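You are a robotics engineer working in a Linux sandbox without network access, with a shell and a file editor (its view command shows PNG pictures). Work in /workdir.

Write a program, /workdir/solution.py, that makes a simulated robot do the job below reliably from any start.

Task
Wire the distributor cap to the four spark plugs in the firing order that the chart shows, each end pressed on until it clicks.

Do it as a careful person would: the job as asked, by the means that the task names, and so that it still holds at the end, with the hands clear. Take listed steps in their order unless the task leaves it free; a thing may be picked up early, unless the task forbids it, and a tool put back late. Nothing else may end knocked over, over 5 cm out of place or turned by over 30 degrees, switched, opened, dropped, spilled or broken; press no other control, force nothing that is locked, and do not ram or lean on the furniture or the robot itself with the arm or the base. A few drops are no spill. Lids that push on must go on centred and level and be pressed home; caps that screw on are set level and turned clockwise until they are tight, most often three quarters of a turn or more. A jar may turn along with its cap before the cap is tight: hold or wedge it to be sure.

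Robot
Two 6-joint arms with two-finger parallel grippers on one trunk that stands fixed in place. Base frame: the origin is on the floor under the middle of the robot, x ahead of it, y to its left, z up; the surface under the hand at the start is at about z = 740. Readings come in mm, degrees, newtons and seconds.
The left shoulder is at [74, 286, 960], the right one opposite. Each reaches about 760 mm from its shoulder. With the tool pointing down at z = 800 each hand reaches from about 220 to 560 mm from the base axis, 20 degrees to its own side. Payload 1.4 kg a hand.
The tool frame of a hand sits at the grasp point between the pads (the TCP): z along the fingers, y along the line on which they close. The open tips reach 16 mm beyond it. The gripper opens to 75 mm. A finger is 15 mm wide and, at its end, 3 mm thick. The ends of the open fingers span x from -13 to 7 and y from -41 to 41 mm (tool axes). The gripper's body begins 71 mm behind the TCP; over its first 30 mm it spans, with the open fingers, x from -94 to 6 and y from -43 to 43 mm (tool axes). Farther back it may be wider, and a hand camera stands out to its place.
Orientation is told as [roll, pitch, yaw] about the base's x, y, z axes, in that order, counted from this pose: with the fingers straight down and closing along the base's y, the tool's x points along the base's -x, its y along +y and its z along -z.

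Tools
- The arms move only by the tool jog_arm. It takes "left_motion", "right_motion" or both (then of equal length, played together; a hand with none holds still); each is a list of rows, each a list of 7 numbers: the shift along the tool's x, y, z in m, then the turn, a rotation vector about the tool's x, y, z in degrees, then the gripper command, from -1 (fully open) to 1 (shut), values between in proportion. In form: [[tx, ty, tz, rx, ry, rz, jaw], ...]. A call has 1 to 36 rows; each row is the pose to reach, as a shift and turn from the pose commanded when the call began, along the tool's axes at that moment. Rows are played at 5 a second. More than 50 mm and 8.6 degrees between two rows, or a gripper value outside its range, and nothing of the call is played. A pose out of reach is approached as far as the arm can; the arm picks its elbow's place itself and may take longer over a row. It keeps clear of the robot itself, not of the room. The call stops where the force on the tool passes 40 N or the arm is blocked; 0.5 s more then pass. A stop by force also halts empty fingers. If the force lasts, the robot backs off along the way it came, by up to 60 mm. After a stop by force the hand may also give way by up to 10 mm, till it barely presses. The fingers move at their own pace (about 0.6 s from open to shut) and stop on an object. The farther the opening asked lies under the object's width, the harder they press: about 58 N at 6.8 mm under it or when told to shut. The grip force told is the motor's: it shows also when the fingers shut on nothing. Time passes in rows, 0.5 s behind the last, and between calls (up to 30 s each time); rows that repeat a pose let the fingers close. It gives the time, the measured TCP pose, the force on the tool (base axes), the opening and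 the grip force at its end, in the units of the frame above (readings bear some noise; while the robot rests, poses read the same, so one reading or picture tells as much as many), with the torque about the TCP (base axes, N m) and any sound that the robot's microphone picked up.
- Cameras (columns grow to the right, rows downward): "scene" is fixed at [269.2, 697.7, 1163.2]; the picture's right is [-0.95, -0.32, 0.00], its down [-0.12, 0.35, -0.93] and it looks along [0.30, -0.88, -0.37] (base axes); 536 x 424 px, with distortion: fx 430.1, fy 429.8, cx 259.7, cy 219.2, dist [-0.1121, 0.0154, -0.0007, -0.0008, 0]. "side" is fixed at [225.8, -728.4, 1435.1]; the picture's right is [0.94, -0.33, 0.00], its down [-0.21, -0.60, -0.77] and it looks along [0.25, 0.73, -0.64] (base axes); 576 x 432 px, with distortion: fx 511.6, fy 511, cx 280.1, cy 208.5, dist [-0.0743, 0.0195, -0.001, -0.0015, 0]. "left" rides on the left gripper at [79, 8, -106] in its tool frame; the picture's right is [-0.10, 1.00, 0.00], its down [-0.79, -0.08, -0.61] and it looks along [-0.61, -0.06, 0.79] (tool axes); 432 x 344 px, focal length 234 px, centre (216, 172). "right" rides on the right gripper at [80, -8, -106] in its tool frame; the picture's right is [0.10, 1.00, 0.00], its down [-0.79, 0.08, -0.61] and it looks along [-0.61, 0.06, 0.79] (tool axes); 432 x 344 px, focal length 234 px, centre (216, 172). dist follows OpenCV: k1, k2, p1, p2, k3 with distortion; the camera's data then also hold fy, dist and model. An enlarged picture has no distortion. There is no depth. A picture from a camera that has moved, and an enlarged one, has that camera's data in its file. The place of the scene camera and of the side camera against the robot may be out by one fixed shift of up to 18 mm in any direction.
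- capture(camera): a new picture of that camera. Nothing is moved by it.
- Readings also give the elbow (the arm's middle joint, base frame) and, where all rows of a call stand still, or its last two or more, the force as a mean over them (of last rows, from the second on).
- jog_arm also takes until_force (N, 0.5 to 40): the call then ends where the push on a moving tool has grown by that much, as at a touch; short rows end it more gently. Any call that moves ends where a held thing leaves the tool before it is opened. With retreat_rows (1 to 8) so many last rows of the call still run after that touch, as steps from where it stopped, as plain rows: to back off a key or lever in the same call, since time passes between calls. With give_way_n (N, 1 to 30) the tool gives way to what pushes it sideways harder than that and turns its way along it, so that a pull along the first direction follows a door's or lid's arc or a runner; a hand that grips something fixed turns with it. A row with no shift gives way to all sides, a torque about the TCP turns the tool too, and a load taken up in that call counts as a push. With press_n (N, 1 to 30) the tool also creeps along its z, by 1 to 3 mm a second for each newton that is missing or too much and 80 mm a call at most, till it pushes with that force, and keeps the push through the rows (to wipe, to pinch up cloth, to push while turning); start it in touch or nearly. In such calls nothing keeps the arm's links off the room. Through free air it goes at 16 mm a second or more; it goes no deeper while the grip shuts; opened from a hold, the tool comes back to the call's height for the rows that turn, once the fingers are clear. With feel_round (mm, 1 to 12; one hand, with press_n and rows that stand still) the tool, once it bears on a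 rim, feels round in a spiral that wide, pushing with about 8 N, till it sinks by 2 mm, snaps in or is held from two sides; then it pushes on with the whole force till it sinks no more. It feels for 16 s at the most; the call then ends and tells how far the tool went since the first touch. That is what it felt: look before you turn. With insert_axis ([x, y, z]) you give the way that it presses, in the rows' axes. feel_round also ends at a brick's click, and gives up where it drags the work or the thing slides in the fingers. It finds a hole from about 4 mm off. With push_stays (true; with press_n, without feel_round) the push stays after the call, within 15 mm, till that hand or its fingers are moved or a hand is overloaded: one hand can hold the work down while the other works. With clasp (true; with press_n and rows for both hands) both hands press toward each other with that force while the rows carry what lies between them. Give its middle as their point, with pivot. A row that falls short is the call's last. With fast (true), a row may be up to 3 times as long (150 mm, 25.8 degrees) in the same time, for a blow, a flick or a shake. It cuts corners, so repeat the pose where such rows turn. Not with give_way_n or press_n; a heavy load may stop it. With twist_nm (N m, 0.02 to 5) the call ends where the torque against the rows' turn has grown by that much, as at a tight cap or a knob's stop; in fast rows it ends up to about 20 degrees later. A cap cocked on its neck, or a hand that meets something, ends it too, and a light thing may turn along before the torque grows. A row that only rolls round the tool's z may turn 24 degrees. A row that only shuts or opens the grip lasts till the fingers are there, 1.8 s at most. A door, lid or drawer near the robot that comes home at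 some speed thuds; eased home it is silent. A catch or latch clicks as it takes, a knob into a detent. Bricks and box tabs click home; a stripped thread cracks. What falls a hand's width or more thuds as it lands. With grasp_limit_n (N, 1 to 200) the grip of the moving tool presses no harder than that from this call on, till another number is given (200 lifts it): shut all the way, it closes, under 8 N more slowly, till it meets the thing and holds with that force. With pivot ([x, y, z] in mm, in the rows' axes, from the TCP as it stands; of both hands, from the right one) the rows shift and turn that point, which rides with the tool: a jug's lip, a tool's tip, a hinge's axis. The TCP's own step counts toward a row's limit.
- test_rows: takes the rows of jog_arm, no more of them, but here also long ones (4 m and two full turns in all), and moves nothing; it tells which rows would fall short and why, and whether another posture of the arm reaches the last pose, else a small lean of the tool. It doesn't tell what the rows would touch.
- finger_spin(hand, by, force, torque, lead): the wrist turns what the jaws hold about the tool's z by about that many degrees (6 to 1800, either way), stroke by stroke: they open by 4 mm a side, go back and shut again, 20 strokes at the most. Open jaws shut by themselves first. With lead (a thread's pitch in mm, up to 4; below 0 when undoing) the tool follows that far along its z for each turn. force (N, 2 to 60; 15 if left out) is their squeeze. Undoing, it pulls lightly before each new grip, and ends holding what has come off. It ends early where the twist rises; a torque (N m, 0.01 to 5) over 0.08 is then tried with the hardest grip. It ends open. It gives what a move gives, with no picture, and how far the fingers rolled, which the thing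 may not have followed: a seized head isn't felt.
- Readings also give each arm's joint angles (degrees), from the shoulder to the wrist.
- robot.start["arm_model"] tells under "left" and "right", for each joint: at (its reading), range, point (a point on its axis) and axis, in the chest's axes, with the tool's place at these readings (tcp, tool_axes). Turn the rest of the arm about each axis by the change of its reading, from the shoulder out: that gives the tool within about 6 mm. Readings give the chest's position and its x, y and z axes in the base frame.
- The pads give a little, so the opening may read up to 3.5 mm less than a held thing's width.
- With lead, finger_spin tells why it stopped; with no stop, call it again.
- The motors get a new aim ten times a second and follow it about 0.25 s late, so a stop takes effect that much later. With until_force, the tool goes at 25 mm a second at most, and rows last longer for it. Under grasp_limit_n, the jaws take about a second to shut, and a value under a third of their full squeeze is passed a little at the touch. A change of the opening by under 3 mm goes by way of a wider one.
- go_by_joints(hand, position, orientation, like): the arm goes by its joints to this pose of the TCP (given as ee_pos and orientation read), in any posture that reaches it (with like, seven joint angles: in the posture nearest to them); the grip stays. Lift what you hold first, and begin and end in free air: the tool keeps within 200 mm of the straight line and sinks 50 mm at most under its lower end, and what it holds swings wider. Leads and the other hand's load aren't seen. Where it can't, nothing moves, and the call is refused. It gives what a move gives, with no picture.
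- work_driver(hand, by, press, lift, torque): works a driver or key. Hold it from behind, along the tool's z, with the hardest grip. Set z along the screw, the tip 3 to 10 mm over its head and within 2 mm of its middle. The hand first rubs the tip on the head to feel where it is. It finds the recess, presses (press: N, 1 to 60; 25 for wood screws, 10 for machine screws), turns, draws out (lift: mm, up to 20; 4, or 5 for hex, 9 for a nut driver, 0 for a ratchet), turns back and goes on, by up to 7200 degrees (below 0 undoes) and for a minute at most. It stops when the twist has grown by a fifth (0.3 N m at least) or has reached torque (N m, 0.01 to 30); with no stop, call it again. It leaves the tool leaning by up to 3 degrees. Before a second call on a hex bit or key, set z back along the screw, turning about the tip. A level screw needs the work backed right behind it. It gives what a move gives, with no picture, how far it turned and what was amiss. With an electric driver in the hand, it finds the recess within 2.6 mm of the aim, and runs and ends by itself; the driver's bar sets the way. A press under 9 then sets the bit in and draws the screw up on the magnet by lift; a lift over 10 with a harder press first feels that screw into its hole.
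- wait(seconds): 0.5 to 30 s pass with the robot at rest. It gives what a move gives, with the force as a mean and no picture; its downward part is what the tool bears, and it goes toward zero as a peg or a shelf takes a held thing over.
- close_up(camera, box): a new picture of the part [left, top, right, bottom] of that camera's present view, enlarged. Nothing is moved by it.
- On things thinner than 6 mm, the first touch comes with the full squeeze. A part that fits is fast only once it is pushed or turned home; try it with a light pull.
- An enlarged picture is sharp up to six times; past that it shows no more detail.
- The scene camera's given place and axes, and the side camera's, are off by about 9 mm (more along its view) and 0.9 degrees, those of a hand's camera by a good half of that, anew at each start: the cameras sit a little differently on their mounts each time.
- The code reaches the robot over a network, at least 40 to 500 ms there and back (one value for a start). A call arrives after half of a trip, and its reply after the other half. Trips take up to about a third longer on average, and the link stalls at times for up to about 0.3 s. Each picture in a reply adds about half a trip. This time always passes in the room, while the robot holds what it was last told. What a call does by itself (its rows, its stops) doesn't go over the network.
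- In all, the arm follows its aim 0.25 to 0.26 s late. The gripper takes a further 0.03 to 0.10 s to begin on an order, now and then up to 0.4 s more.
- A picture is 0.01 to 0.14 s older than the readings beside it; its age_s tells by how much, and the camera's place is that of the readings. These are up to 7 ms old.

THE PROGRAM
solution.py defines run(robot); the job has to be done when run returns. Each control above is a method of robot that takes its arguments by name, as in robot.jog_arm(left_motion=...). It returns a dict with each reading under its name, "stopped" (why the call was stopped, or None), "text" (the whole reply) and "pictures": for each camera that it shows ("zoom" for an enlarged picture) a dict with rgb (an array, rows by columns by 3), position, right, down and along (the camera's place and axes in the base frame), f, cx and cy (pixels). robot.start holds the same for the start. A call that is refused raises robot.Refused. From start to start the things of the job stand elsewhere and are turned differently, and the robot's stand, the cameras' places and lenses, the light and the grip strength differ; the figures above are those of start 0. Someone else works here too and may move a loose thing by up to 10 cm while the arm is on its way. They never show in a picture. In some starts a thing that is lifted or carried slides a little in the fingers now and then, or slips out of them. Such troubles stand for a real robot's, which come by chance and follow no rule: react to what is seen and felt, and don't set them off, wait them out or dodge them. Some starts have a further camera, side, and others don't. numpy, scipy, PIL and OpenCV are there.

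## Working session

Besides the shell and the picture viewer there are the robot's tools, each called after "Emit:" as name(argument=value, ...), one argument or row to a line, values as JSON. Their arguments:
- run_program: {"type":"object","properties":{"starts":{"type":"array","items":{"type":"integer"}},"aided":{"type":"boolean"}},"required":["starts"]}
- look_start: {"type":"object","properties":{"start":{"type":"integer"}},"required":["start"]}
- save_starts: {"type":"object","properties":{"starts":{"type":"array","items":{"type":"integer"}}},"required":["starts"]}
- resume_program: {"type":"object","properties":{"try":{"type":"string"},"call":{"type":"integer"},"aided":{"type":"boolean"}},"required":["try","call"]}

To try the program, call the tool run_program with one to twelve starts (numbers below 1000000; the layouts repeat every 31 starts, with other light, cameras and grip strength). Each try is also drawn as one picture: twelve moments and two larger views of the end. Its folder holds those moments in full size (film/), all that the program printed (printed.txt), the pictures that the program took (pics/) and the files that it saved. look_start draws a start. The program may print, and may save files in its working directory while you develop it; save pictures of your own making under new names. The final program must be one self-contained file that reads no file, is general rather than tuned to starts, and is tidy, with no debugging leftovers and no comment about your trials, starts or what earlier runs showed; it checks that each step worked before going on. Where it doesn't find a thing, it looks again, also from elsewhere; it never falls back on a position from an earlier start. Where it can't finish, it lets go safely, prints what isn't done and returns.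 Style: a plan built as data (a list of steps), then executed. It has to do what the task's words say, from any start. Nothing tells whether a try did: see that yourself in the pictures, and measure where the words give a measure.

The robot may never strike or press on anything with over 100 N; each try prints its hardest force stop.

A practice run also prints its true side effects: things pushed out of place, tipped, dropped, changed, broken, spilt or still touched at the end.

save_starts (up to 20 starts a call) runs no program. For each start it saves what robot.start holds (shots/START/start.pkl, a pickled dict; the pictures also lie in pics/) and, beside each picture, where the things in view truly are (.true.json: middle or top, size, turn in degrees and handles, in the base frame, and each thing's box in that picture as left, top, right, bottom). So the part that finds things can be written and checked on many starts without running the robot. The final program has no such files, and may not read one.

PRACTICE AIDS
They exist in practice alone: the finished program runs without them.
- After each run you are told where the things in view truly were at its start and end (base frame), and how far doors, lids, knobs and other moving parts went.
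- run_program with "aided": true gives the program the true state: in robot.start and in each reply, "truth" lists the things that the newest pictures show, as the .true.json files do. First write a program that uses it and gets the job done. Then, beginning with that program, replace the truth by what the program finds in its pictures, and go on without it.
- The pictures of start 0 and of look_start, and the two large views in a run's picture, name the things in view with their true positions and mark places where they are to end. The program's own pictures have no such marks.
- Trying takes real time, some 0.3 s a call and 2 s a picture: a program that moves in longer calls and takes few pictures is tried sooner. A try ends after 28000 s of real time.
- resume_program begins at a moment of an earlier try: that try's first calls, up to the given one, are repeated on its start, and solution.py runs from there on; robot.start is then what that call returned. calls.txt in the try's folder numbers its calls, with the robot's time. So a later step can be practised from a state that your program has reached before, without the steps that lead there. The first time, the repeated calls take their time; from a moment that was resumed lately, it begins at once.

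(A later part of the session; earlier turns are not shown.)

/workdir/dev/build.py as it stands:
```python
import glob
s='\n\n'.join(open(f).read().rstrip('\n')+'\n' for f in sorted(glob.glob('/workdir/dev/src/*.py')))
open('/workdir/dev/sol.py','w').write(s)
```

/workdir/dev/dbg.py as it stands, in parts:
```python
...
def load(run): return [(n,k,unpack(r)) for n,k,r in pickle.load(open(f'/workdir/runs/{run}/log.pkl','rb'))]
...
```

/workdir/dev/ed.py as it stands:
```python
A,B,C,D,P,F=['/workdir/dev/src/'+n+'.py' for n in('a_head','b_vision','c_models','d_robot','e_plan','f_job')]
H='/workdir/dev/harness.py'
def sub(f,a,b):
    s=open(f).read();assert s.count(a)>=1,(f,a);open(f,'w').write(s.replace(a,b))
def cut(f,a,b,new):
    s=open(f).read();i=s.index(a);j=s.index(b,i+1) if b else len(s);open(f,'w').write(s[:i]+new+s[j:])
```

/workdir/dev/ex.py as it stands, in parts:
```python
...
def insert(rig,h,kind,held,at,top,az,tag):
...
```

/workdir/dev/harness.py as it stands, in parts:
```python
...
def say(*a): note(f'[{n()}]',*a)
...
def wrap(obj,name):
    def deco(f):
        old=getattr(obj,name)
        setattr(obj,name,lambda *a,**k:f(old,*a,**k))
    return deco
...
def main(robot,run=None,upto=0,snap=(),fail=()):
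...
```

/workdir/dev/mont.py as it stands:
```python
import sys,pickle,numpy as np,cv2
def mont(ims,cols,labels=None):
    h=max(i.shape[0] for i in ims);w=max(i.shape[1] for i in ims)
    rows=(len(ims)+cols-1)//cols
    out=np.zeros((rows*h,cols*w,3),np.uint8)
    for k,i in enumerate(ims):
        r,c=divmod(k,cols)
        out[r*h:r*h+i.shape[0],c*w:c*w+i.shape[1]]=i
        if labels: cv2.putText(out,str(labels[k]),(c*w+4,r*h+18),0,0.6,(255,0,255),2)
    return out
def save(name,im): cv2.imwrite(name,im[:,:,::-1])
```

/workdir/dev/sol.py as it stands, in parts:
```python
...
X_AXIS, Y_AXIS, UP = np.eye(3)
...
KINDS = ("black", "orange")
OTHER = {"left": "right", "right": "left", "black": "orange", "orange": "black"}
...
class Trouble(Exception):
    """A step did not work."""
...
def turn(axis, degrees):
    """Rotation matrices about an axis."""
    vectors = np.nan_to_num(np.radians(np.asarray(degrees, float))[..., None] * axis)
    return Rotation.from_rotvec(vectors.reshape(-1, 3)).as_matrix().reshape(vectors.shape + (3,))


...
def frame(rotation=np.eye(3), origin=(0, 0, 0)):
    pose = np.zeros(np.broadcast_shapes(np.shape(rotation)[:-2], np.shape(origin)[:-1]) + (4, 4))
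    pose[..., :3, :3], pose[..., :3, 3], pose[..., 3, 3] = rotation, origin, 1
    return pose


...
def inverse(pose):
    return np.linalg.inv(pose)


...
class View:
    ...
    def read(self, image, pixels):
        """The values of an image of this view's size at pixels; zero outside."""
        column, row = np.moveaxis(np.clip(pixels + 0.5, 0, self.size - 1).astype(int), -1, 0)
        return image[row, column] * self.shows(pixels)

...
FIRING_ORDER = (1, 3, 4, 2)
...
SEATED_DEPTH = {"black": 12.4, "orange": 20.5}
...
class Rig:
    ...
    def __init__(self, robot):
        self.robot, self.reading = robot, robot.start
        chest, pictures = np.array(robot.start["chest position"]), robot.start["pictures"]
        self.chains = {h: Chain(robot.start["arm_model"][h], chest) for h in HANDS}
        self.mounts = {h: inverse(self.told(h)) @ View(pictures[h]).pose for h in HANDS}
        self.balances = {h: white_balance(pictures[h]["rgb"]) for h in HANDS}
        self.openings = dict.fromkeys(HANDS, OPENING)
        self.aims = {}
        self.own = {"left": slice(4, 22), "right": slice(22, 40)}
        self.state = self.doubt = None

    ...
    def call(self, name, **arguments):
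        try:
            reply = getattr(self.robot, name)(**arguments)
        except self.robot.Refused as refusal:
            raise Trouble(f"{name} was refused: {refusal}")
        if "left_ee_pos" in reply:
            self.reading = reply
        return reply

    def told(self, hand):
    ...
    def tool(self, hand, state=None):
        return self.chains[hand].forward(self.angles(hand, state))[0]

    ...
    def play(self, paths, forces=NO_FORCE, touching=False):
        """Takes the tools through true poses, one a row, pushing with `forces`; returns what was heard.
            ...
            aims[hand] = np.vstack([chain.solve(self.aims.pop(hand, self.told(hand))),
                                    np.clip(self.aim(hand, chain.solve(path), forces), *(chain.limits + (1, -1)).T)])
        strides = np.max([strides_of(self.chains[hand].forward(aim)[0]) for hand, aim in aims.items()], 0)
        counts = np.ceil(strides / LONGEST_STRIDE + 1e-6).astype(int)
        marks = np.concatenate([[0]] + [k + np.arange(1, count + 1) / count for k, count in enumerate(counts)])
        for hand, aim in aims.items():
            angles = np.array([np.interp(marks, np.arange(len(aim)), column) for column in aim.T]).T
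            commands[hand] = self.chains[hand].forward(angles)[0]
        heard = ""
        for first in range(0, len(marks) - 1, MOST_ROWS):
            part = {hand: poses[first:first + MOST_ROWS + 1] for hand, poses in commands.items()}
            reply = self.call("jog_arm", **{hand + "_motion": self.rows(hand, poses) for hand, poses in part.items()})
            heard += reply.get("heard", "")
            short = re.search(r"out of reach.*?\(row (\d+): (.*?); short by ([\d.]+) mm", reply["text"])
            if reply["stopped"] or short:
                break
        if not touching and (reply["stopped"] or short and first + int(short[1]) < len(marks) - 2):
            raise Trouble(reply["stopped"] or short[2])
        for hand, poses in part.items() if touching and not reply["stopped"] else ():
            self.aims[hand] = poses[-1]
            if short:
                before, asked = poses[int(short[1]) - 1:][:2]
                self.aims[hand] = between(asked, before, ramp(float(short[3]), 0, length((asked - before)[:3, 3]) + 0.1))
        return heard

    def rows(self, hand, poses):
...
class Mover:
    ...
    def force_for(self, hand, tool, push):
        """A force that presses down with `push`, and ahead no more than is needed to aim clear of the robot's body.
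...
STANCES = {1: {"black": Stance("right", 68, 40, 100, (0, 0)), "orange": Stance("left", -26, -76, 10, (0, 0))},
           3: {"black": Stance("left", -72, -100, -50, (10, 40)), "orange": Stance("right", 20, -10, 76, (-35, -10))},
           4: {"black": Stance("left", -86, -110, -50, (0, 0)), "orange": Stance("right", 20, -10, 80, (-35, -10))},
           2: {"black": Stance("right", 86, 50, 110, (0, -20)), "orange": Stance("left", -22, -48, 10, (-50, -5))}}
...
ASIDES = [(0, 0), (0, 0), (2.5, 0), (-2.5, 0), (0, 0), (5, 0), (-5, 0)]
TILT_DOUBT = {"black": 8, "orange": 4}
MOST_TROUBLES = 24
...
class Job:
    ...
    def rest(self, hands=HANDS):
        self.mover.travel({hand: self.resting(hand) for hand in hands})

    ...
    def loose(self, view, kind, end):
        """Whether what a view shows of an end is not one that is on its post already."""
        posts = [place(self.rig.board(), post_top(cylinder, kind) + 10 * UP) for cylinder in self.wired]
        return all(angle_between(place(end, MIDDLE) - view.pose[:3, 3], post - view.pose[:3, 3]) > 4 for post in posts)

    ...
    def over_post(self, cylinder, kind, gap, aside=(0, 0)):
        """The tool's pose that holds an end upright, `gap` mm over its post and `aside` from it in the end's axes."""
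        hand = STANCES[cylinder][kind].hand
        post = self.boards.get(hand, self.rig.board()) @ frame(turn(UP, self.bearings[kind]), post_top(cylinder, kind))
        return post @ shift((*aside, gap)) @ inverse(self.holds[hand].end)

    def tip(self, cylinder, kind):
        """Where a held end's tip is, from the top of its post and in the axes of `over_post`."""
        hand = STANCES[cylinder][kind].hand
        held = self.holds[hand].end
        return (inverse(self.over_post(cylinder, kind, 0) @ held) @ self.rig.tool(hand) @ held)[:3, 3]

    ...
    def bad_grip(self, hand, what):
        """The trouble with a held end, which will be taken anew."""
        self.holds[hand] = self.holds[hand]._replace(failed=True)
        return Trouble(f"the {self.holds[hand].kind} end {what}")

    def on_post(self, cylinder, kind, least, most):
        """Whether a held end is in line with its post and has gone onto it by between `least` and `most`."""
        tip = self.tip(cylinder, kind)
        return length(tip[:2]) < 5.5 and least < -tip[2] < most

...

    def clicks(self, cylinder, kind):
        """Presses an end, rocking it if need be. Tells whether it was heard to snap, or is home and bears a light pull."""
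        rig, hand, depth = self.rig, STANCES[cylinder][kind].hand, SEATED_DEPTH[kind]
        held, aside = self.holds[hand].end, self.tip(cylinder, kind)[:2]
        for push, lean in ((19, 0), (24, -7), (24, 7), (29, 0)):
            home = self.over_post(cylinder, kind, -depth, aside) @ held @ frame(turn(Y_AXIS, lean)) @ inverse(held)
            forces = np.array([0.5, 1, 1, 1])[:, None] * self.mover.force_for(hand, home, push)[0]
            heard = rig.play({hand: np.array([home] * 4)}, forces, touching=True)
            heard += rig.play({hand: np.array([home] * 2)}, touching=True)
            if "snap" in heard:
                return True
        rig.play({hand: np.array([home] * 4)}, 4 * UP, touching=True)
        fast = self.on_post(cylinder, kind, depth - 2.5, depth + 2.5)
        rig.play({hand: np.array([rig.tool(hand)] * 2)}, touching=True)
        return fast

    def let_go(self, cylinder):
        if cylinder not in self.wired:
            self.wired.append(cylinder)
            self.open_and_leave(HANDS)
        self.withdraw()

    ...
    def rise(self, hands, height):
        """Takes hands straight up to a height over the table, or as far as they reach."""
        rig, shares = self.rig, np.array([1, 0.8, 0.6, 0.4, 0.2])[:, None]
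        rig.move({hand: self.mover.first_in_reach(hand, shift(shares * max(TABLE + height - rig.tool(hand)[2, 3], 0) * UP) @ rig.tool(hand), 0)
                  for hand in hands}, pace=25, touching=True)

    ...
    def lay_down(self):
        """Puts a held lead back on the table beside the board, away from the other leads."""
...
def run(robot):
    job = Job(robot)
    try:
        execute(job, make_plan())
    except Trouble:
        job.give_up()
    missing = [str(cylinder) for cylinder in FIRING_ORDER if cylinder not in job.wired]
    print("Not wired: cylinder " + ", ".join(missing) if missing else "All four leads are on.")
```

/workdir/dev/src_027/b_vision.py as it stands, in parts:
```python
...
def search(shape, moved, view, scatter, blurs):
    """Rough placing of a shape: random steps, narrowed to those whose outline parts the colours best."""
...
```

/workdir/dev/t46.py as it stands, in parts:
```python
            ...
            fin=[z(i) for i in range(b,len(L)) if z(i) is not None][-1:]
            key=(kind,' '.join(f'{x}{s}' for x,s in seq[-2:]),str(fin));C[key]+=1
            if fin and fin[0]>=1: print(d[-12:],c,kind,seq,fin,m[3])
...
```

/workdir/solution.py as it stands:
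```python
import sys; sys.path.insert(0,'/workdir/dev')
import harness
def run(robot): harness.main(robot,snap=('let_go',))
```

```bash
cd /workdir; export OMP_NUM_THREADS=1; python3 - <<'E'
import sys;sys.path.insert(0,'dev')
from ed import *
s=open(F).read()
a=s.index('    def clicks(self');b=s.index('    def let_go(self')
s=s[:a]+'''    def clicks(self, cylinder, kind):
        """Presses an end, rocking it if need be. Tells whether it was heard to snap, or is home and bears a light pull."""
        rig, hand, depth = self.rig, STANCES[cylinder][kind].hand, SEATED_DEPTH[kind]
        home = self.over_post(cylinder, kind, -depth, self.tip(cylinder, kind)[:2])
        for push, lean in PUSHES:
            if "snap" in self.bear_down(hand, home, push, lean):
                self.bear_down(hand, home, FINAL_PUSH)
                return True
        rig.play({hand: np.array([home] * 4)}, 4 * UP, touching=True)
        fast = self.on_post(cylinder, kind, depth - 2.5, depth + 2.5)
        rig.play({hand: np.array([rig.tool(hand)] * 2)}, touching=True)
        return fast

    def bear_down(self, hand, tool, push, lean=0):
        """Pushes a held end down for a moment, leaning it about its tip; returns what was heard."""
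        held = self.holds[hand].end
        tools = np.array([tool @ held @ frame(turn(Y_AXIS, lean)) @ inverse(held)] * 4)
        forces = np.array([0.5, 1, 1, 1])[:, None] * self.mover.force_for(hand, tools[0], push)[0]
        return self.rig.play({hand: tools}, forces, touching=True) + self.rig.play({hand: tools[:2]}, touching=True)

'''+s[b:]
open(F,'w').write(s)
sub(F,'TILT_DOUBT =','''# The forces with which an end is pressed in turn, and by how much it leans. It snaps a little short of home, hence a final push.
PUSHES, FINAL_PUSH = [(19, 0), (24, -7), (24, 7), (29, 0)], 24
TILT_DOUBT =''')
sub(F,'np.array([1, 0.8, 0.6, 0.4, 0.2])','np.linspace(1, 0, 6)')
sub(F,'''    print("Not wired: cylinder " + ", ".join(missing) if missing else "All four leads are on.")''','''    if missing:
        print("Not wired: cylinder " + ", ".join(missing))
    elif job.rig.heard.count("snap") - job.rig.heard.count("pop") < len(KINDS) * len(FIRING_ORDER):
        print("All four leads were set, but by the sounds one end may be loose.")
    else:
        print("All four leads are on.")''')
sub(D,'''        self.aims = {}
''','''        self.aims, self.heard = {}, ""
''')
sub(D,'''            self.reading = reply
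''','''            self.reading = reply
        self.heard += reply.get("heard", "")
''')
sub(D,'''        heard = ""
        for first''','''        earlier = len(self.heard)
        for first''')
sub(D,'''            heard += reply.get("heard", "")
            short''','''            short''')
sub(D,'''        return heard
''','''        return self.heard[earlier:]
''')
E
python3 dev/build.py; grep -n "heard" dev/sol.py; python3 - <<'E'
import pickle
from collections import Counter
L=pickle.load(open('/workdir/runs/027_start113/log.pkl','rb'))
print(Counter((n,repr(r.get('heard','-'))) for n,k,r in L))
E
cat > dev/solution_faults.py <<'E'
import sys; sys.path.insert(0,'/workdir/dev')
import harness
from harness import *
todo={'lay':[0,0,1,0,0,1],'grip':[(3,'black'),(2,'orange')]}
@wrap(Job,'find_hanging_end')
def _(old,job,holder):
    if todo['lay'] and todo['lay'].pop():
        say('  FORCED lay_down');job.rest([OTHER[holder]]);job.lay_down();raise Trouble('forced lay down')
    return old(job,holder)
@wrap(Job,'enter')
def _(old,job,cyl,kind):
    r=old(job,cyl,kind)
    if (cyl,kind) in todo['grip']:
        todo['grip'].remove((cyl,kind));raise job.bad_grip(STANCES[cyl][kind].hand,'forced bad grip')
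    return r
def run(robot): harness.main(robot,snap=('let_go','recover'))
E
cp dev/solution_faults.py solution.py
```

```text
4:the board, and each lines its end up with its post and presses until the end is heard to snap.
675:        self.aims, self.heard = {}, ""
693:        self.heard += reply.get("heard", "")
728:        """Takes the tools through true poses, one a row, pushing with `forces`; returns what was heard.
743:        earlier = len(self.heard)
757:        return self.heard[earlier:]
1497:        """Presses an end, rocking it if need be. Tells whether it was heard to snap, or is home and bears a light pull."""
1510:        """Pushes a held end down for a moment, leaning it about its tip; returns what was heard."""
1632:    elif job.rig.heard.count("snap") - job.rig.heard.count("pop") < len(KINDS) * len(FIRING_ORDER):
Counter({('jog_arm', "'-'"): 139, ('capture', "'-'"): 54, ('close_up', "'-'"): 32, ('jog_arm', "'snap'"): 8, ('wait', "'-'"): 4, ('start', "'-'"): 1})
```

Emit:
run_program(
  starts=[94,96,99,102],
  aided=true,
)

```text
start 94: the program ran to its end; ended at 727 s after 389 calls; force stops 0; side effects: none; picture: runs/028_start94/film.png
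truly, at the start (base frame, mm): ignition lead middle [536.0, 225.0, 745.0]; black lead end middle [433.0, 232.0, 748.0], turned -80.0 degrees; orange lead end middle [442.0, 185.0, 749.0], turned -80.0 degrees; ignition lead middle [353.0, 98.0, 745.0]; black lead end middle [251.0, 87.0, 748.0], turned -73.0 degrees; orange lead end middle [266.0, 41.0, 749.0], turned -73.0 degrees; ignition lead middle [369.0, -231.0, 745.0]; black lead end middle [270.0, -201.0, 748.0], turned -93.0 degrees; orange lead end middle [268.0, -249.0, 749.0], turned -93.0 degrees; ignition lead middle [428.0, -385.0, 745.0]; black lead end middle [357.0, -310.0, 748.0], turned -123.0 degrees; orange lead end middle [331.0, -351.0, 749.0], turned -123.0 degrees
truly, at the end (base frame, mm): ignition lead middle [437.0, -60.0, 944.0]; black lead end middle [525.0, -88.0, 883.0], turned -155.0 degrees; orange lead end middle [367.0, -39.0, 824.0], turned 149.0 degrees; ignition lead middle [441.0, -106.0, 939.0]; black lead end middle [524.0, -42.0, 883.0], turned -174.0 degrees; orange lead end middle [367.0, -143.0, 824.0], turned -103.0 degrees; ignition lead middle [421.0, -86.0, 944.0]; black lead end middle [479.0, -42.0, 883.0], turned -143.0 degrees; orange lead end middle [368.0, -91.0, 824.0], turned -38.0 degrees; ignition lead middle [410.0, -23.0, 938.0]; black lead end middle [478.0, -87.0, 883.0], turned -19.0 degrees; orange lead end middle [367.0, 13.0, 824.0], turned 32.0 degrees
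share 1: forced lay down
enter 3 black: the black end forced bad grip
share 3: forced lay down
enter 2 orange: the orange end forced bad grip
All four leads are on.

start 96: the program ran to its end; ended at 754 s after 391 calls; force stops 0; side effects: none; picture: runs/028_start96/film.png
truly, at the start (base frame, mm): ignition lead middle [323.0, 126.0, 745.0]; black lead end middle [249.0, 198.0, 748.0], turned -120.0 degrees; orange lead end middle [225.0, 156.0, 749.0], turned -121.0 degrees; ignition lead middle [506.0, 170.0, 745.0]; black lead end middle [404.0, 165.0, 748.0], turned -73.0 degrees; orange lead end middle [418.0, 119.0, 749.0], turned -73.0 degrees; ignition lead middle [320.0, -278.0, 745.0]; black lead end middle [227.0, -231.0, 748.0], turned -103.0 degrees; orange lead end middle [217.0, -278.0, 749.0], turned -103.0 degrees; ignition lead middle [328.0, -371.0, 745.0]; black lead end middle [230.0, -339.0, 748.0], turned -94.0 degrees; orange lead end middle [227.0, -387.0, 749.0], turned -95.0 degrees
truly, at the end (base frame, mm): ignition lead middle [358.0, -37.0, 943.0]; black lead end middle [428.0, -88.0, 883.0], turned -172.0 degrees; orange lead end middle [319.0, 12.0, 824.0], turned -154.0 degrees; ignition lead middle [388.0, -62.0, 944.0]; black lead end middle [475.0, -88.0, 883.0], turned -143.0 degrees; orange lead end middle [318.0, -40.0, 824.0], turned 143.0 degrees; ignition lead middle [371.0, -84.0, 943.0]; black lead end middle [428.0, -42.0, 883.0], turned -97.0 degrees; orange lead end middle [318.0, -91.0, 824.0], turned -21.0 degrees; ignition lead middle [396.0, -110.0, 938.0]; black lead end middle [474.0, -42.0, 883.0], turned -158.0 degrees; orange lead end middle [318.0, -142.0, 824.0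], turned -25.0 degrees
share 1: forced lay down
enter 3 black: the black end forced bad grip
share 3: forced lay down
enter 2 orange: the orange end forced bad grip
All four leads are on.

start 99: the program ran to its end; ended at 735 s after 473 calls; force stops 0; side effects: none; picture: runs/028_start99/film.png
truly, at the start (base frame, mm): ignition lead middle [545.0, 181.0, 745.0]; black lead end middle [444.0, 160.0, 748.0], turned -64.0 degrees; orange lead end middle [465.0, 117.0, 749.0], turned -65.0 degrees; ignition lead middle [359.0, -12.0, 745.0]; black lead end middle [273.0, 27.0, 748.0], turned -114.0 degrees; orange lead end middle [253.0, -17.0, 749.0], turned -114.0 degrees; ignition lead middle [526.0, -379.0, 745.0]; black lead end middle [433.0, -343.0, 748.0], turned -99.0 degrees; orange lead end middle [427.0, -367.0, 749.0], turned -110.0 degrees; ignition lead middle [370.0, -432.0, 745.0]; black lead end middle [266.0, -436.0, 749.0], turned -75.0 degrees; orange lead end middle [281.0, -482.0, 749.0], turned -75.0 degrees
truly, at the end (base frame, mm): ignition lead middle [439.0, -160.0, 944.0]; black lead end middle [525.0, -188.0, 883.0], turned -166.0 degrees; orange lead end middle [367.0, -139.0, 824.0], turned 110.0 degrees; ignition lead middle [444.0, -202.0, 940.0]; black lead end middle [525.0, -142.0, 883.0], turned -152.0 degrees; orange lead end middle [368.0, -243.0, 824.0], turned -85.0 degrees; ignition lead middle [420.0, -185.0, 944.0]; black lead end middle [478.0, -142.0, 883.0], turned -149.0 degrees; orange lead end middle [367.0, -191.0, 824.0], turned -36.0 degrees; ignition lead middle [414.0, -120.0, 937.0]; black lead end middle [478.0, -187.0, 883.0], turned -16.0 degrees; orange lead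 end middle [369.0, -87.0, 824.0], turned 28.0 degrees
share 1: forced lay down
enter 3 black: the black end forced bad grip
share 3: forced lay down
line_up 2 orange: the orange end sits badly between the fingers
enter 2 orange: the orange end forced bad grip
All four leads are on.

start 102: the program ran to its end; ended at 766 s after 483 calls; force stops 0; side effects: none; picture: runs/028_start102/film.png
truly, at the start (base frame, mm): ignition lead middle [358.0, 189.0, 745.0]; black lead end middle [282.0, 249.0, 748.0], turned -125.0 degrees; orange lead end middle [255.0, 209.0, 749.0], turned -125.0 degrees; ignition lead middle [488.0, 109.0, 745.0]; black lead end middle [390.0, 142.0, 748.0], turned -95.0 degrees; orange lead end middle [386.0, 94.0, 749.0], turned -95.0 degrees; ignition lead middle [448.0, -232.0, 745.0]; black lead end middle [345.0, -235.0, 748.0], turned -75.0 degrees; orange lead end middle [359.0, -280.0, 749.0], turned -75.0 degrees; ignition lead middle [396.0, -302.0, 745.0]; black lead end middle [291.0, -319.0, 748.0], turned -58.0 degrees; orange lead end middle [317.0, -357.0, 749.0], turned -58.0 degrees
truly, at the end (base frame, mm): ignition lead middle [390.0, -58.0, 943.0]; black lead end middle [474.0, -88.0, 883.0], turned -139.0 degrees; orange lead end middle [317.0, -40.0, 825.0], turned -138.0 degrees; ignition lead middle [359.0, -37.0, 944.0]; black lead end middle [428.0, -87.0, 883.0], turned -174.0 degrees; orange lead end middle [319.0, 11.0, 824.0], turned -155.0 degrees; ignition lead middle [392.0, -102.0, 939.0]; black lead end middle [474.0, -42.0, 883.0], turned -102.0 degrees; orange lead end middle [318.0, -143.0, 824.0], turned -23.0 degrees; ignition lead middle [381.0, -107.0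, 929.0]; black lead end middle [428.0, -43.0, 883.0], turned -45.0 degrees; orange lead end middle [318.0, -92.0, 824.0], turned -24.0 degrees
share 1: forced lay down
share 3: the hanging black end was not seen
share 3: forced lay down
share 3: the hanging black end was not seen
enter 3 black: the black end forced bad grip
enter 2 orange: the orange end forced bad grip
share 2: the arm would meet the robot's body
All four leads are on.
```

```bash
cd /workdir; export OMP_NUM_THREADS=1; sed -i "s/for x,s in seq\[-2:\]/for x,s in seq[-4:]/" dev/t46.py; python3 dev/t46.py 028; grep -h "!!" runs/028*/notes.txt | grep -v "None | heard snap" | cut -c1-200; grep -B8 -A6 "robot's body$" runs/028_start102/notes.txt | cut -c1-200;  grep -B5 -A12 "was not seen" runs/028_start102/notes.txt | cut -c1-220 | head -50
```

```text
028_start102 2 orange [(1, 'S'), (1, ''), (1, ''), (1, '')] [1] [ -0.1  -1.5 -19.8]
('black', '-1S -1 0 0', '[0]') 1
('black', '-1S 0 -1 0', '[0]') 4
('black', '-1S 0 0 0', '[0]') 2
('black', '0S 0 0 0', '[0]') 8
('black', '1S 1 1 1', '[0]') 1
('orange', '-1S 0 -1 0', '[0]') 1
('orange', '0S 0 -1 0', '[0]') 1
('orange', '0S 0 0 0', '[0]') 13
('orange', '1S 1 1 1', '[1]') 1
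[246]   !! stopped in row 6 (left hand): the arm was blocked (hand on something outside); the commanded pose is now the measured one | heard snap | w 15.7 16.5
[248]   !! stopped in row 8 (left hand): the arm was blocked (hand on something outside); the commanded pose is now the measured one | heard None | w 15.7 16.5
[307]   !! stopped in row 8 (left hand): the arm was blocked; the commanded pose is now the measured one | heard None | w 15.5 16.5
[386]   !! short ('11', "the arm would meet the robot's body", '7.0') {'right_motion': 14, 'left_motion': 14}
[457]   !! short ('2', "the arm would meet the robot's body", '6.0') {'left_motion': 5}
[459]   !! short ('1', "the arm would meet the robot's body", '9.0') {'left_motion': 6}
[460]   !! short ('1', "the arm would meet the robot's body", '24.0') {'left_motion': 3}
[463]   !! short ('3', "the arm would meet the robot's body", '11.0') {'left_motion': 8}
[465]   !! short ('2', "the arm would meet the robot's body", '5.0') {'left_motion': 6}
[95]   !! stopped in row 6 (right hand): the arm was blocked; the commanded pose is now the measured one | heard None | w 16.4 15.6
[155]   !! None | heard thud | w 34.4 16.8
[210]   !! stopped in row 6 (left hand): the arm was blocked (hand on something outside); the commanded pose is now the measured one | heard snap | w 15.6 16.4
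[212]   !! stopped in row 8 (left hand): the arm was blocked (hand on something outside); the commanded pose is now the measured one | heard None | w 15.6 16.4
[270]   !! stopped in row 6 (left hand): the arm was blocked; the commanded pose is now the measured one | heard snap | w 15.6 16.0
[272]   !! stopped in row 8 (left hand): the arm was blocked; the commanded pose is now the measured one | heard None | w 15.6 16.0
[372]   !! stopped in row 6 (left hand): the arm was blocked; the commanded pose is now the measured one | heard snap | w 16.4 15.6
[374]   !! stopped in row 8 (left hand): the arm was blocked; the commanded pose is now the measured one | heard None | w 16.4 15.6
[96]   !! stopped in row 6 (left hand): the arm was blocked; the commanded pose is now the measured one | heard snap | w 16.7 15.7
[98]   !! short ('4', "the arm would meet the robot's body", '4.0') {'left_motion': 6}
[98]   !! stopped in row 5 (left hand): the arm was blocked; the commanded pose is now the measured one | heard None | w 16.7 15.7
[156]   !! None | heard thud | w 54.7 16.7
[212]   !! stopped in row 6 (left hand): the arm was blocked; the commanded pose is now the measured one | heard snap | w 15.5 16.7
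[214]   !! stopped in row 8 (left hand): the arm was blocked; the commanded pose is now the measured one | heard None | w 15.5 16.7
[271]   !! stopped in row 6 (left hand): the arm was blocked; the commanded pose is now the measured one | heard snap | w 15.5 16.7
[273]   !! stopped in row 8 (left hand): the arm was blocked; the commanded pose is now the measured one | heard None | w 15.5 16.7
[341]   !! short ('14', "the arm would meet the robot's body", '13.0') {'right_motion': 15, 'left_motion': 15}
[374]   !! stopped in row 6 (left hand): the arm was blocked (hand on something outside); the commanded pose is now the measured one | heard snap | w 16.7 15.5
[376]   !! stopped in row 6 (left hand): the arm was blocked (hand on something outside); the commanded pose is now the measured one | heard None | w 16.7 15.5
[96]   !! stopped in row 6 (left hand): the arm was blocked; the commanded pose is now the measured one | heard snap | w 16.8 15.6
[98]   !! stopped in row 8 (left hand): the arm was blocked; the commanded pose is now the measured one | heard None | w 16.8 15.6
[218]   !! stopped in row 7 (left hand): the arm was blocked; the commanded pose is now the measured one | heard snap | w 15.2 16.8
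[220]   !! stopped in row 8 (left hand): the arm was blocked; the commanded pose is now the measured one | heard None | w 15.2 16.8
[276]   !! stopped in row 7 (left hand): the arm was blocked (hand on something outside); the commanded pose is now the measured one | heard None | w 15.2 16.8
[278]   !! stopped in row 8 (left hand): the arm was blocked (hand on something outside); the commanded pose is now the measured one | heard None | w 15.2 16.8
[280]   !! stopped in row 9 (left hand): the arm was blocked (hand on something outside); the commanded pose is now the measured one | heard None | w 15.2 16.8
[282]   !! stopped in row 10 (left hand): the arm was blocked (hand on something outside); the commanded pose is now the measured one | heard None | w 15.6 16.8
[288]   !! stopped in row 5 (left hand): the arm was blocked; the commanded pose is now the measured one | heard None | w 15.2 16.8
[295]   !! stopped in row 7 (left hand): the arm was blocked (hand on something outside); the commanded pose is now the measured one | heard None | w 15.2 16.8
[297]   !! stopped in row 8 (left hand): the arm was blocked (hand on something outside); the commanded pose is now the measured one | heard None | w 15.2 16.8
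[299]   !! stopped in row 9 (left hand): the arm was blocked (hand on something outside); the commanded pose is now the measured one | heard None | w 15.2 16.8
[301]   !! stopped in row 10 (left hand): the arm was blocked (hand on something outside); the commanded pose is now the measured one | heard None | w 15.6 16.8
[306]   !! stopped in row 5 (left hand): the arm was blocked (hand on something outside); the commanded pose is now the measured one | heard None | w 15.6 16.8
[307]   !! stopped in row 7 (left hand): the arm was blocked (hand on something outside); the commanded pose is now the measured one | heard None | w 15.6 16.8
[308]   !! stopped in row 8 (left hand): the arm was blocked (hand on something outside); the commanded pose is now the measured one | heard None | w 15.6 16.8
[309]   !! stopped in row 9 (left hand): the arm was blocked (hand on something outside); the commanded pose is now the measured one | heard None | w 15.6 16.8
[316]   !! stopped in row 7 (left hand): the arm was blocked (hand on something outside); the commanded pose is now the measured one | heard None | w 15.6 16.8
[318]   !! stopped in row 8 (left hand): the arm was blocked (hand on something outside); the commanded pose is now the measured one | heard None | w 15.6 16.8
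[320]   !! stopped in row 9 (left hand): the arm was blocked (hand on something outside); the commanded pose is now the measured one | heard None | w 15.6 16.8
[322]   !! stopped in row 10 (left hand): the arm was blocked (hand on something outside); the commanded pose is now the measured one | heard snap | w 15.6 16.8
[324]   !! stopped in row 8 (left hand): the arm was blocked (hand on something outside); the commanded pose is now the measured one | heard None | w 15.6 16.8
[455]   !! stopped in row 7 (left hand): the arm was blocked; the commanded pose is now the measured one | heard snap | w 16.4 15.6
[457]   !! stopped in row 8 (left hand): the arm was blocked; the commanded pose is now the measured one | heard None | w 16.4 15.6
[373]   tip [ 0.2 -1.5 -7. ]
[373] == recover () t 599.8
[380] == pick_up (2,) t 610.6
[380] == share (2,) t 610.6
[384]   minimise [-193.   88.  284.   51.   30.  -77.   68.] cost 2425.21 -> 0.13 0.8s
[384]   minimise [-193.   88.  284.   51.   30.  -77.   68.] cost 2425.21 -> 0.13 0.8s
[384]   minimise [ 2. -5. -4. -2. -1.  1.] cost 22.57 -> 0.01 1.1s
[386]   !! short ('11', "the arm would meet the robot's body", '7.0') {'right_motion': 14, 'left_motion': 14}
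[386] TROUBLE share (2,) the arm would meet the robot's body
[386] == recover () t 627.5
[389] == pick_up (2,) t 632.5
[389] == share (2,) t 632.5
[389]   minimise [-192.  -40.  361.   42.   71. -160.   72.] cost 23993.21 -> 0.4 0.7s
[389]   minimise [-192.  -40.  361.   42.   71. -160.   72.] cost 23993.21 -> 0.4 0.7s
[389]   minimise [ 4.  0. -0. -0. -2.  1.] cost 5.39 -> 0.01 1.0s
[123]   locate find_hanging_end 0.06 step [-2.5 -0.5 -0.3  0.7 -0.6  0. ] at [126.  -18.4 932.7] axis [-0.17, 0.36, 0.92]
[123]   locate find_hanging_end 0.12 step [ 0.1 -0.1  0.2  0.  -0.5 -0. ] at [148.2  55.3 926.8] axis [-0.46, 0.16, 0.87]
[123]   locate find_hanging_end 0.18 step [ 2.5  4.9  2.9 -3.3 -1.9  0. ] at [230.3 122.8 897.6] axis [0.06, 0.5, 0.87]
[123]   locate find_hanging_end 0.4 step [-0.3 -2.9 -0.5 -0.8 -0.   0. ] at [162.8  63.7 921.9] axis [-0.59, 0.05, 0.81]
[124]   locate find_hanging_end 0.18 step [ 0.6  0.4 -0.9  1.3  3.7 -0. ] at [255.7 150.7 892. ] axis [0.13, -0.68, 0.72]
[124] TROUBLE share (3,) the hanging black end was not seen
[124] == recover () t 194.8
[127] == pick_up (3,) t 203.7
[127] == share (3,) t 203.7
[127]   minimise [-193.   54.  283.   28.  115. -195.   72.] cost 26159.29 -> 28.06 0.6s
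[127]   minimise [-209.   94.  320.   50.   28.  -94.   77.] cost 14270.64 -> 0.12 0.6s
[127]   minimise [-209.   94.  320.   50.   28.  -94.   77.] cost 14270.64 -> 0.12 0.7s
[130]   FORCED lay_down
[131]   minimise [ -1. -16. -16.  -8.  -2.  -2.  -5.  -2.   1.  -0.  -1.  -1.] cost 50.36 -> 0.18 1.3s
[136] TROUBLE share (3,) forced lay down
[136] == recover () t 230.8
[137] == pick_up (3,) t 231.8
[139]   ends black [([-123.0, 340.0, 7.0], 0.73)]
--
[159]   locate find_hanging_end 0.55 step [-1.   0.   0.8 -1.9 -0.1  0. ] at [293.4  58.9 943.3] axis [0.47, -0.16, 0.87]
[159]   locate find_hanging_end 0.1 step [ 5.5 -3.7  4.5  1.4 -1.5  0. ] at [250.  109.1 894.8] axis [-0.31, 0.26, 0.92]
[159]   locate find_hanging_end 0.23 step [-7.4 -6.  -2.8 -1.1  0.1 -0. ] at [147.7  84.6 925.5] axis [-0.24, -0.21, 0.95]
[159]   locate find_hanging_end 0.13 step [ 0.1 -4.6  0.   0.8 -1.4  0. ] at [227.6  82.7 896.6] axis [0.63, -0.14, 0.76]
[160]   locate find_hanging_end 0.17 step [ 0.7  1.9 -2.4 -0.8 -2.4  0. ] at [243.7 135.9 910.8] axis [0.14, -0.6, 0.79]
[160] TROUBLE share (3,) the hanging black end was not seen
[160] == recover () t 266.7
[163] == pick_up (3,) t 275.7
[163] == share (3,) t 275.7
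[163]   minimise [-193.   54.  283.   28.  115. -195.   72.] cost 26162.33 -> 28.04 0.8s
[163]   minimise [-209.   94.  320.   50.   28.  -94.   77.] cost 14282.82 -> 0.12 0.7s
[163]   minimise [-209.   94.  320.   50.   28.  -94.   77.] cost 14282.82 -> 0.12 0.7s
[166]   expect [259.8  72.3 994.3] [0.28, 0.22, 0.93] true [('b', [270.0, 74.0, 992.0], 19), ('o', [240.0, 34.0, 1055.0], 50)]
[167]   locate find_hanging_end 0.28 step [10.1  0.4  4.4 -1.3 -1.  -0. ] at [288.8  27.  992.5] axis [-0.2, 0.34, 0.92]
[167]   locate find_hanging_end 0.17 step [-6.3 -4.3  0.4  2.5  0.8  0. ] at [ 155.9  112.8 1027.5] axis [0.46, 0.57, 0.68]
[168]   locate find_hanging_end 0.74 step [-21.4   2.5 -28.9  -1.6  -1.8   0. ] at [ 266.2   63.6 1002.6] axis [-0.02, -0.31, 0.95]
[168]   found [ 266.2   63.6 1002.6] [0.16, 0.26, 0.95]
[168]   minimise [-212.  103.  326.   49.   27.  -93.   76.] cost 0.82 -> 0.21 0.6s
```

```bash
cd /workdir; sed -n '/== share (4/,/== let_go (4/p' runs/028_start99/notes.txt | sed 's/; the commanded pose is now the measured one//; s/stopped in row/row/' | cut -c1-200 | tail -75
```

```text
[264]   locate line_up 0.68 step [ 1.7 -0.2  2.7 -0.1  2.3  0. ] at [ 521.7 -129.   922.8] axis [0.01, -0.05, 1.0]
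[264]   held [-7.  -0.2  7.5] slant 64 tip [-0.3 -1.8 28.3] true ([523.0, -144.0, 923.0], 3) bearing -76
[264] == line_up (4, 'orange') t 409.0
[266]   sight right Shape True 0.65 [ 0.6 -0.6  0.7 -0.   0.2 -0.1]
[266]   locate line_up 0.75 step [-0.5  0.1  0.2  0.   1.   0. ] at [ 372.6 -234.7  874.6] axis [-0.0, 0.01, 1.0]
[266]   held [ 0.5  0.1 -0.9] slant 70 tip [ 1.6 -4.2 30.8] true ([367.0, -191.0, 824.0], 1) bearing 42
[270]   sight left Shape True 0.39 [ 0.3 -0.5 -1.2 -0.3 -0.2 -0.1]
[270]   locate line_up 0.65 step [ 1.7 -0.2  2.7 -0.1  2.5 -0. ] at [ 523.  -128.1  899.3] axis [-0.0, -0.0, 1.0]
[270]   held [-7.  -0.2  7.6] slant 64 tip [ 1.5 -0.5  4.7] true ([524.0, -142.0, 900.0], 0) bearing -76
[270]   tip [ 1.5 -0.5  4.7]
[271]   tip [ 1.4 -0.9 -5.3]
[274]   sight right Shape True 0.58 [-0.2 -0.  -0.3  0.  -0.1  0.1]
[274]   locate line_up 0.81 step [-0.8  0.2  0.1  0.1  0.7  0. ] at [ 368.1 -233.9  848.6] axis [-0.01, 0.0, 1.0]
[274]   held [ 0.7  0.2 -1.2] slant 70 tip [-0.9 -0.5  4.7] true ([367.0, -244.0, 849.0], 1) bearing 42
[274]   tip [-0.9 -0.5  4.7]
[275]   tip [-1.5  1.8 -9.5]
[275] == press (4, 'black') t 423.2
[275]   tip [ 1.4 -0.8 -5.5]
[275]   tip [ 1.4 -0.8 -5.5]
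[275]   force [  0.  -0. -19.] 264
[276]   !! row 7 (left hand): the arm was blocked (hand on something outside) | heard None | w 15.2 16.8
[277]   force [  0.  -0. -24.] 239
[278]   !! row 8 (left hand): the arm was blocked (hand on something outside) | heard None | w 15.2 16.8
[279]   force [  0.  -0. -24.] 263
[280]   !! row 9 (left hand): the arm was blocked (hand on something outside) | heard None | w 15.2 16.8
[281]   force [  0.  -0. -29.] 232
[282]   !! row 10 (left hand): the arm was blocked (hand on something outside) | heard None | w 15.6 16.8
[284]   tip [ 4.3 -2.9 -7.9]
[288]   !! row 5 (left hand): the arm was blocked | heard None | w 15.2 16.8
[293]   sight left Shape True 0.4 [-0.2 -0.2  0.5  0.1 -0.  -0.1]
[293]   locate line_up 0.65 step [ 1.6 -0.2  2.6  0.2  4.5 -0. ] at [ 522.4 -125.6  899.4] axis [0.01, -0.04, 1.0]
[293]   held [-6.9 -0.2  7.5] slant 66 tip [-2.6 -0.7  4.9] true ([524.0, -140.0, 900.0], 2) bearing -76
[293]   tip [-2.6 -0.7  4.9]
[294]   tip [ 1.1 -1.  -5.4]
[294]   tip [ 1.1 -1.  -5.4]
[294]   tip [ 1.1 -1.  -5.4]
[294]   force [  0.  -0. -19.] 261
[295]   !! row 7 (left hand): the arm was blocked (hand on something outside) | heard None | w 15.2 16.8
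[296]   force [  0.  -0. -24.] 237
[297]   !! row 8 (left hand): the arm was blocked (hand on something outside) | heard None | w 15.2 16.8
[298]   force [  0.  -0. -24.] 260
[299]   !! row 9 (left hand): the arm was blocked (hand on something outside) | heard None | w 15.2 16.8
[300]   force [  0.  -0. -29.] 230
[301]   !! row 10 (left hand): the arm was blocked (hand on something outside) | heard None | w 15.6 16.8
[303]   tip [ 4.1 -3.2 -8.6]
[306]   !! row 5 (left hand): the arm was blocked (hand on something outside) | heard None | w 15.6 16.8
[307]   !! row 7 (left hand): the arm was blocked (hand on something outside) | heard None | w 15.6 16.8
[308]   !! row 8 (left hand): the arm was blocked (hand on something outside) | heard None | w 15.6 16.8
[309]   !! row 9 (left hand): the arm was blocked (hand on something outside) | heard None | w 15.6 16.8
[314]   sight left Shape True 0.34 [ 0.7  2.8  0.  -0.4  0.1  0.1]
[314]   locate line_up 0.5 step [ 1.8 -0.2  2.6  0.3  5.4  0. ] at [ 524.3 -128.9  887.5] axis [0.01, -0.03, 1.0]
[314]   held [-7.  -0.2  7.7] slant 67 tip [ 1.8 -0.1 -8.9] true ([525.0, -143.0, 886.0], 2) bearing -76
[314]   tip [ 1.8 -0.1 -8.9]
[315]   tip [  2.2  -0.6 -10.8]
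[315]   tip [  2.2  -0.6 -10.8]
[315]   tip [  2.2  -0.6 -10.8]
[315]   force [  0.  -0. -19.] 261
[316]   !! row 7 (left hand): the arm was blocked (hand on something outside) | heard None | w 15.6 16.8
[317]   force [  0.  -0. -24.] 237
[318]   !! row 8 (left hand): the arm was blocked (hand on something outside) | heard None | w 15.6 16.8
[319]   force [  0.  -0. -24.] 259
[320]   !! row 9 (left hand): the arm was blocked (hand on something outside) | heard None | w 15.6 16.8
[321]   force [  0.  -0. -29.] 229
[322]   !! row 10 (left hand): the arm was blocked (hand on something outside) | heard snap | w 15.6 16.8
[323]   force [  0.  -0. -24.] 247
[324]   !! row 8 (left hand): the arm was blocked (hand on something outside) | heard None | w 15.6 16.8
[325]   SEATED black [  3.1  -2.5 -15.6]
[325] == press (4, 'orange') t 513.2
[325]   tip [ 2.  -2.  -4.9]
[325]   tip [ 2.  -2.  -4.9]
[325]   force [  0.   0. -19.] 62
[326]   !! None | heard snap | w 15.6 16.8
[327]   force [  0.   0. -24.] 47
[329]   SEATED orange [  1.8   0.5 -20.1]
[329] == let_go (4,) t 519.8
```

```bash
cd /workdir; export OMP_NUM_THREADS=1; cat > dev/t47.py <<'E'
import sys,glob,re
import numpy as np
rows=[]
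for d in sorted(sum([glob.glob(f'/workdir/runs/{p}_*') for p in sys.argv[1:]],[])):
    N=open(d+'/notes.txt').read().split('\n');held={};cur=None;step=None
    for l in N:
        m=re.match(r"\[(\d+)\] == (\w+) \((\d), '(\w+)'",l)
        if m or '== ' in l:
            if cur: rows.append(cur);cur=None
        if m:
            step=m[2],int(m[3]),m[4]
            if m[2]=='press' and m[4]=='black' and 'black' in held: cur=dict(run=d[-12:],cyl=int(m[3]),held=held['black'],n=0,out=0,snap=0)
        m=re.search(r"held \[(.*?)\] slant (\d+)",l)
        if m: held[step[2]]=(np.array(m[1].split(),float),int(m[2]))
        if cur:
            if ' force [' in l and not cur['snap']: cur['n']+=1
            if 'hand on something' in l: cur['out']+=1
            if 'heard snap' in l: cur['snap']=1
for r in rows:
    m,s=r['held'];r['clear']=23-(7-m[0])/np.sin(np.radians(s));r['perp']=-m[0]*np.cos(np.radians(s))+m[2]*np.sin(np.radians(s))
for lo,hi in ((-9,6),(6,8),(8,10),(10,12),(12,14),(14,16),(16,18),(18,20),(20,40)):
    R=[r for r in rows if lo<=r['clear']<hi]
    print(lo,hi,len(R),'first',sum(r['n']==1 and r['snap'] for r in R),'later',sum(r['n']>1 and r['snap'] for r in R),'never',sum(not r['snap'] for r in R),'outside',sum(r['out']>0 for r in R))
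for r in rows:
    if r['n']>1 or r['clear']<10:print(r['run'],r['cyl'],r['held'],round(r['clear'],1),round(r['perp'],1),r['n'],r['out'],r['snap'])
E
python3 dev/t47.py 023 024 025 027 028 | awk '!s[$1$2]++'
```

```text
-9 6 0 first 0 later 0 never 0 outside 0
6 8 16 first 1 later 1 never 14 outside 15
8 10 10 first 8 later 2 never 0 outside 2
10 12 21 first 18 later 3 never 0 outside 5
12 14 47 first 47 later 0 never 0 outside 4
14 16 49 first 46 later 1 never 2 outside 2
16 18 47 first 46 later 1 never 0 outside 0
18 20 17 first 14 later 0 never 3 outside 0
20 40 6 first 3 later 0 never 3 outside 0
s/023_start1 4 (array([-6.2, -0.4,  6.1]), 62) 8.1 8.3 1 0 1
/023_start11 3 (array([-4.4,  0.1, -0.1]), 73) 11.1 1.2 3 3 1
/023_start12 3 (array([-5.9, -0.1,  5.5]), 61) 8.3 7.7 1 0 1
/023_start12 4 (array([-1.1,  0.2, -1.4]), 77) 14.7 -1.1 3 0 1
/023_start22 4 (array([-6.8, -0.1,  7.4]), 62) 7.4 9.7 1 0 1
/024_start22 4 (array([-5.6, -0.2,  7.7]), 63) 8.9 9.4 1 0 1
/024_start44 4 (array([-5.4, -0.1, -4.3]), 79) 10.4 -3.2 3 2 1
/024_start48 3 (array([-4.6, -0.6,  8.2]), 63) 10.0 9.4 1 0 1
/024_start53 3 (array([-0.6, -0.1, -2.4]), 73) 15.1 -2.1 4 4 0
/024_start54 3 (array([ 1.1,  0.4, -1.7]), 74) 16.9 -1.9 4 0 1
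/025_start42 3 (array([-5.9, -0.3,  1.2]), 72) 9.4 3.0 4 4 1
/025_start43 1 (array([-6. ,  0. , -0.4]), 73) 9.4 1.4 1 0 1
/025_start58 4 (array([ 3.9,  0.1, -6.8]), 79) 19.8 -7.4 4 0 0
/025_start61 3 (array([-6.1, -0.3,  2.4]), 73) 9.3 4.1 1 1 1
/025_start77 4 (array([-5.7, -0.1,  6.5]), 62) 8.6 8.4 1 0 1
/025_start78 1 (array([-7.9,  0. ,  6. ]), 71) 7.2 8.2 4 2 0
/027_start97 4 (array([-5.3, -0.2,  6.4]), 61) 8.9 8.2 1 0 1
/027_start97 2 (array([-4.4, -0.1,  4.6]), 64) 10.3 6.1 3 1 1
/027_start98 2 (array([-5.1,  0.1,  7. ]), 62) 9.3 8.6 3 0 1
/028_start99 4 (array([-7. , -0.2,  7.5]), 64) 7.4 9.8 12 17 1
```

```bash
cd /workdir; export OMP_NUM_THREADS=1; tail -32 runs/028_start102/notes.txt | cut -c1-190; python3 - <<'E'
import sys;sys.path.insert(0,'dev')
from dbg import *
L=pickle.load(open('runs/028_start102/log.pkl','rb'))
for i in range(455,482):
    n,k,r=L[i]
    if n!='jog_arm':continue
    T=[(t['centre'],t['tilt']) for t in r.get('truth',[]) if t['name'].startswith('orange') and abs(t['centre'][1]+39)<15]
    print(i,{a[0]:len(b) for a,b in k.items()},r['left_ee_pos'],r['left_force'],r.get('heard'),T)
E
```

```text
[448]   tip [ 0.3 -0.5 -5.2]
[451]   sight left Shape True 0.47 [-0.3  0.4  2.7 -0.2 -0.  -0.2]
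[451]   locate line_up 0.82 step [ 0.1  0.5  1.9  0.1  6.4 -0. ] at [316.2 -34.  847.3] axis [-0.0, -0.0, 1.0]
[451]   held [-2.4  0.5 -2.3] slant 79 tip [-0.9  1.5  3.5] true ([317.0, -37.0, 848.0], 2) bearing -48
[451]   tip [-0.9  1.5  3.5]
[452]   tip [-2.3 -0.4 -6. ]
[452] == press (2, 'black') t 733.0
[452]   tip [-0.7 -1.  -5. ]
[452]   tip [-0.7 -1.  -5. ]
[452]   force [  0.   0. -19.] 263
[453]   !! None | heard snap | w 16.4 15.4
[454]   force [  0.   0. -24.] 252
[456]   SEATED black [  0.3  -0.6 -12.5]
[456] == press (2, 'orange') t 739.5
[456]   tip [-2.2 -1.  -7.8]
[456]   tip [-2.2 -1.  -7.8]
[456]   force [ 11.3  -4.1 -19. ] -15
[457]   !! short ('2', "the arm would meet the robot's body", '6.0') {'left_motion': 5}
[458]   force [ 11.3  -4.1 -24. ] -32
[459]   !! short ('1', "the arm would meet the robot's body", '9.0') {'left_motion': 6}
[460]   !! short ('1', "the arm would meet the robot's body", '24.0') {'left_motion': 3}
[460]   force [ 11.3  -4.1 -24. ] -9
[462]   force [ 11.3  -4.1 -29. ] -32
[463]   !! short ('3', "the arm would meet the robot's body", '11.0') {'left_motion': 8}
[463]   !! None | heard snap | w 16.4 15.4
[464]   force [ 11.3  -4.1 -24. ] -26
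[465]   !! short ('2', "the arm would meet the robot's body", '5.0') {'left_motion': 6}
[466]   SEATED orange [ -0.1  -1.5 -19.8]
[466] == let_go (2,) t 751.8
[471] == rest () t 760.0
[471]   minimise [ 1. -4. -5.  1. -0.  2. -1. -1. -3. -0. -0.  3.] cost 3.16 -> 0.02 1.3s
[472] END t 765.8
455 {'r': 6} [312.0, -48.5, 856.0] [2.2, -3.0, 3.8] None [([316.0, -37.0, 838.0], 2)]
456 {'r': 5} [311.9, -48.5, 855.8] [1.5, -2.1, 2.7] None [([316.0, -37.0, 838.0], 2)]
457 {'l': 5} [311.9, -49.1, 844.4] [-4.1, -2.6, 14.4] None [([317.0, -39.0, 829.0], 0)]
458 {'l': 3} [313.1, -50.2, 847.5] [-0.4, -2.1, 3.9] None [([317.0, -39.0, 829.0], 0)]
459 {'l': 6} [312.4, -50.0, 846.1] [-2.3, -1.1, 13.9] None [([317.0, -39.0, 829.0], 0)]
460 {'l': 3} [312.3, -50.1, 846.0] [-1.2, -0.6, 16.0] None [([317.0, -39.0, 829.0], 0)]
461 {'l': 6} [308.9, -51.0, 834.3] [-9.3, -1.5, 18.5] None [([318.0, -41.0, 826.0], 6)]
462 {'l': 5} [316.5, -53.0, 844.7] [2.2, -3.0, -3.1] None [([318.0, -41.0, 826.0], 6)]
463 {'l': 8} [310.2, -48.6, 838.9] [-4.4, -2.4, 14.8] snap [([317.0, -39.0, 825.0], 1)]
464 {'l': 3} [313.6, -50.3, 844.4] [0.4, -3.1, 0.5] None [([317.0, -39.0, 825.0], 1)]
465 {'l': 6} [311.5, -48.8, 840.6] [-2.8, -2.8, 14.1] None [([317.0, -39.0, 825.0], 1)]
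466 {'l': 3} [312.7, -50.8, 843.8] [2.1, -4.0, 1.1] None [([317.0, -39.0, 825.0], 1)]
467 {'l': 2, 'r': 2} [307.2, -55.2, 844.6] [-1.9, -4.4, -1.7] None [([316.0, -40.0, 825.0], 5)]
468 {'l': 4, 'r': 4} [282.9, -9.5, 805.2] [-0.3, -2.5, 0.9] None [([317.0, -40.0, 825.0], 3)]
469 {'r': 7, 'l': 7} [290.5, -10.9, 922.1] [-0.1, 1.0, -2.0] None [([317.0, -40.0, 825.0], 3)]
470 {'r': 4, 'l': 4} [266.0, -44.5, 910.1] [-1.1, 2.1, -0.6] None [([317.0, -40.0, 825.0], 3)]
471 {'r': 8, 'l': 8} [246.0, -28.0, 1051.7] [0.3, -0.7, -0.3] None [([317.0, -40.0, 825.0], 3)]
472 {'l': 18, 'r': 18} [302.0, 298.0, 1023.3] [-1.1, -0.1, -2.3] None [([317.0, -40.0, 825.0], 3)]Traceback (most recent call last):
  File "<stdin>", line 5, in <module>
IndexError: list index out of range
```

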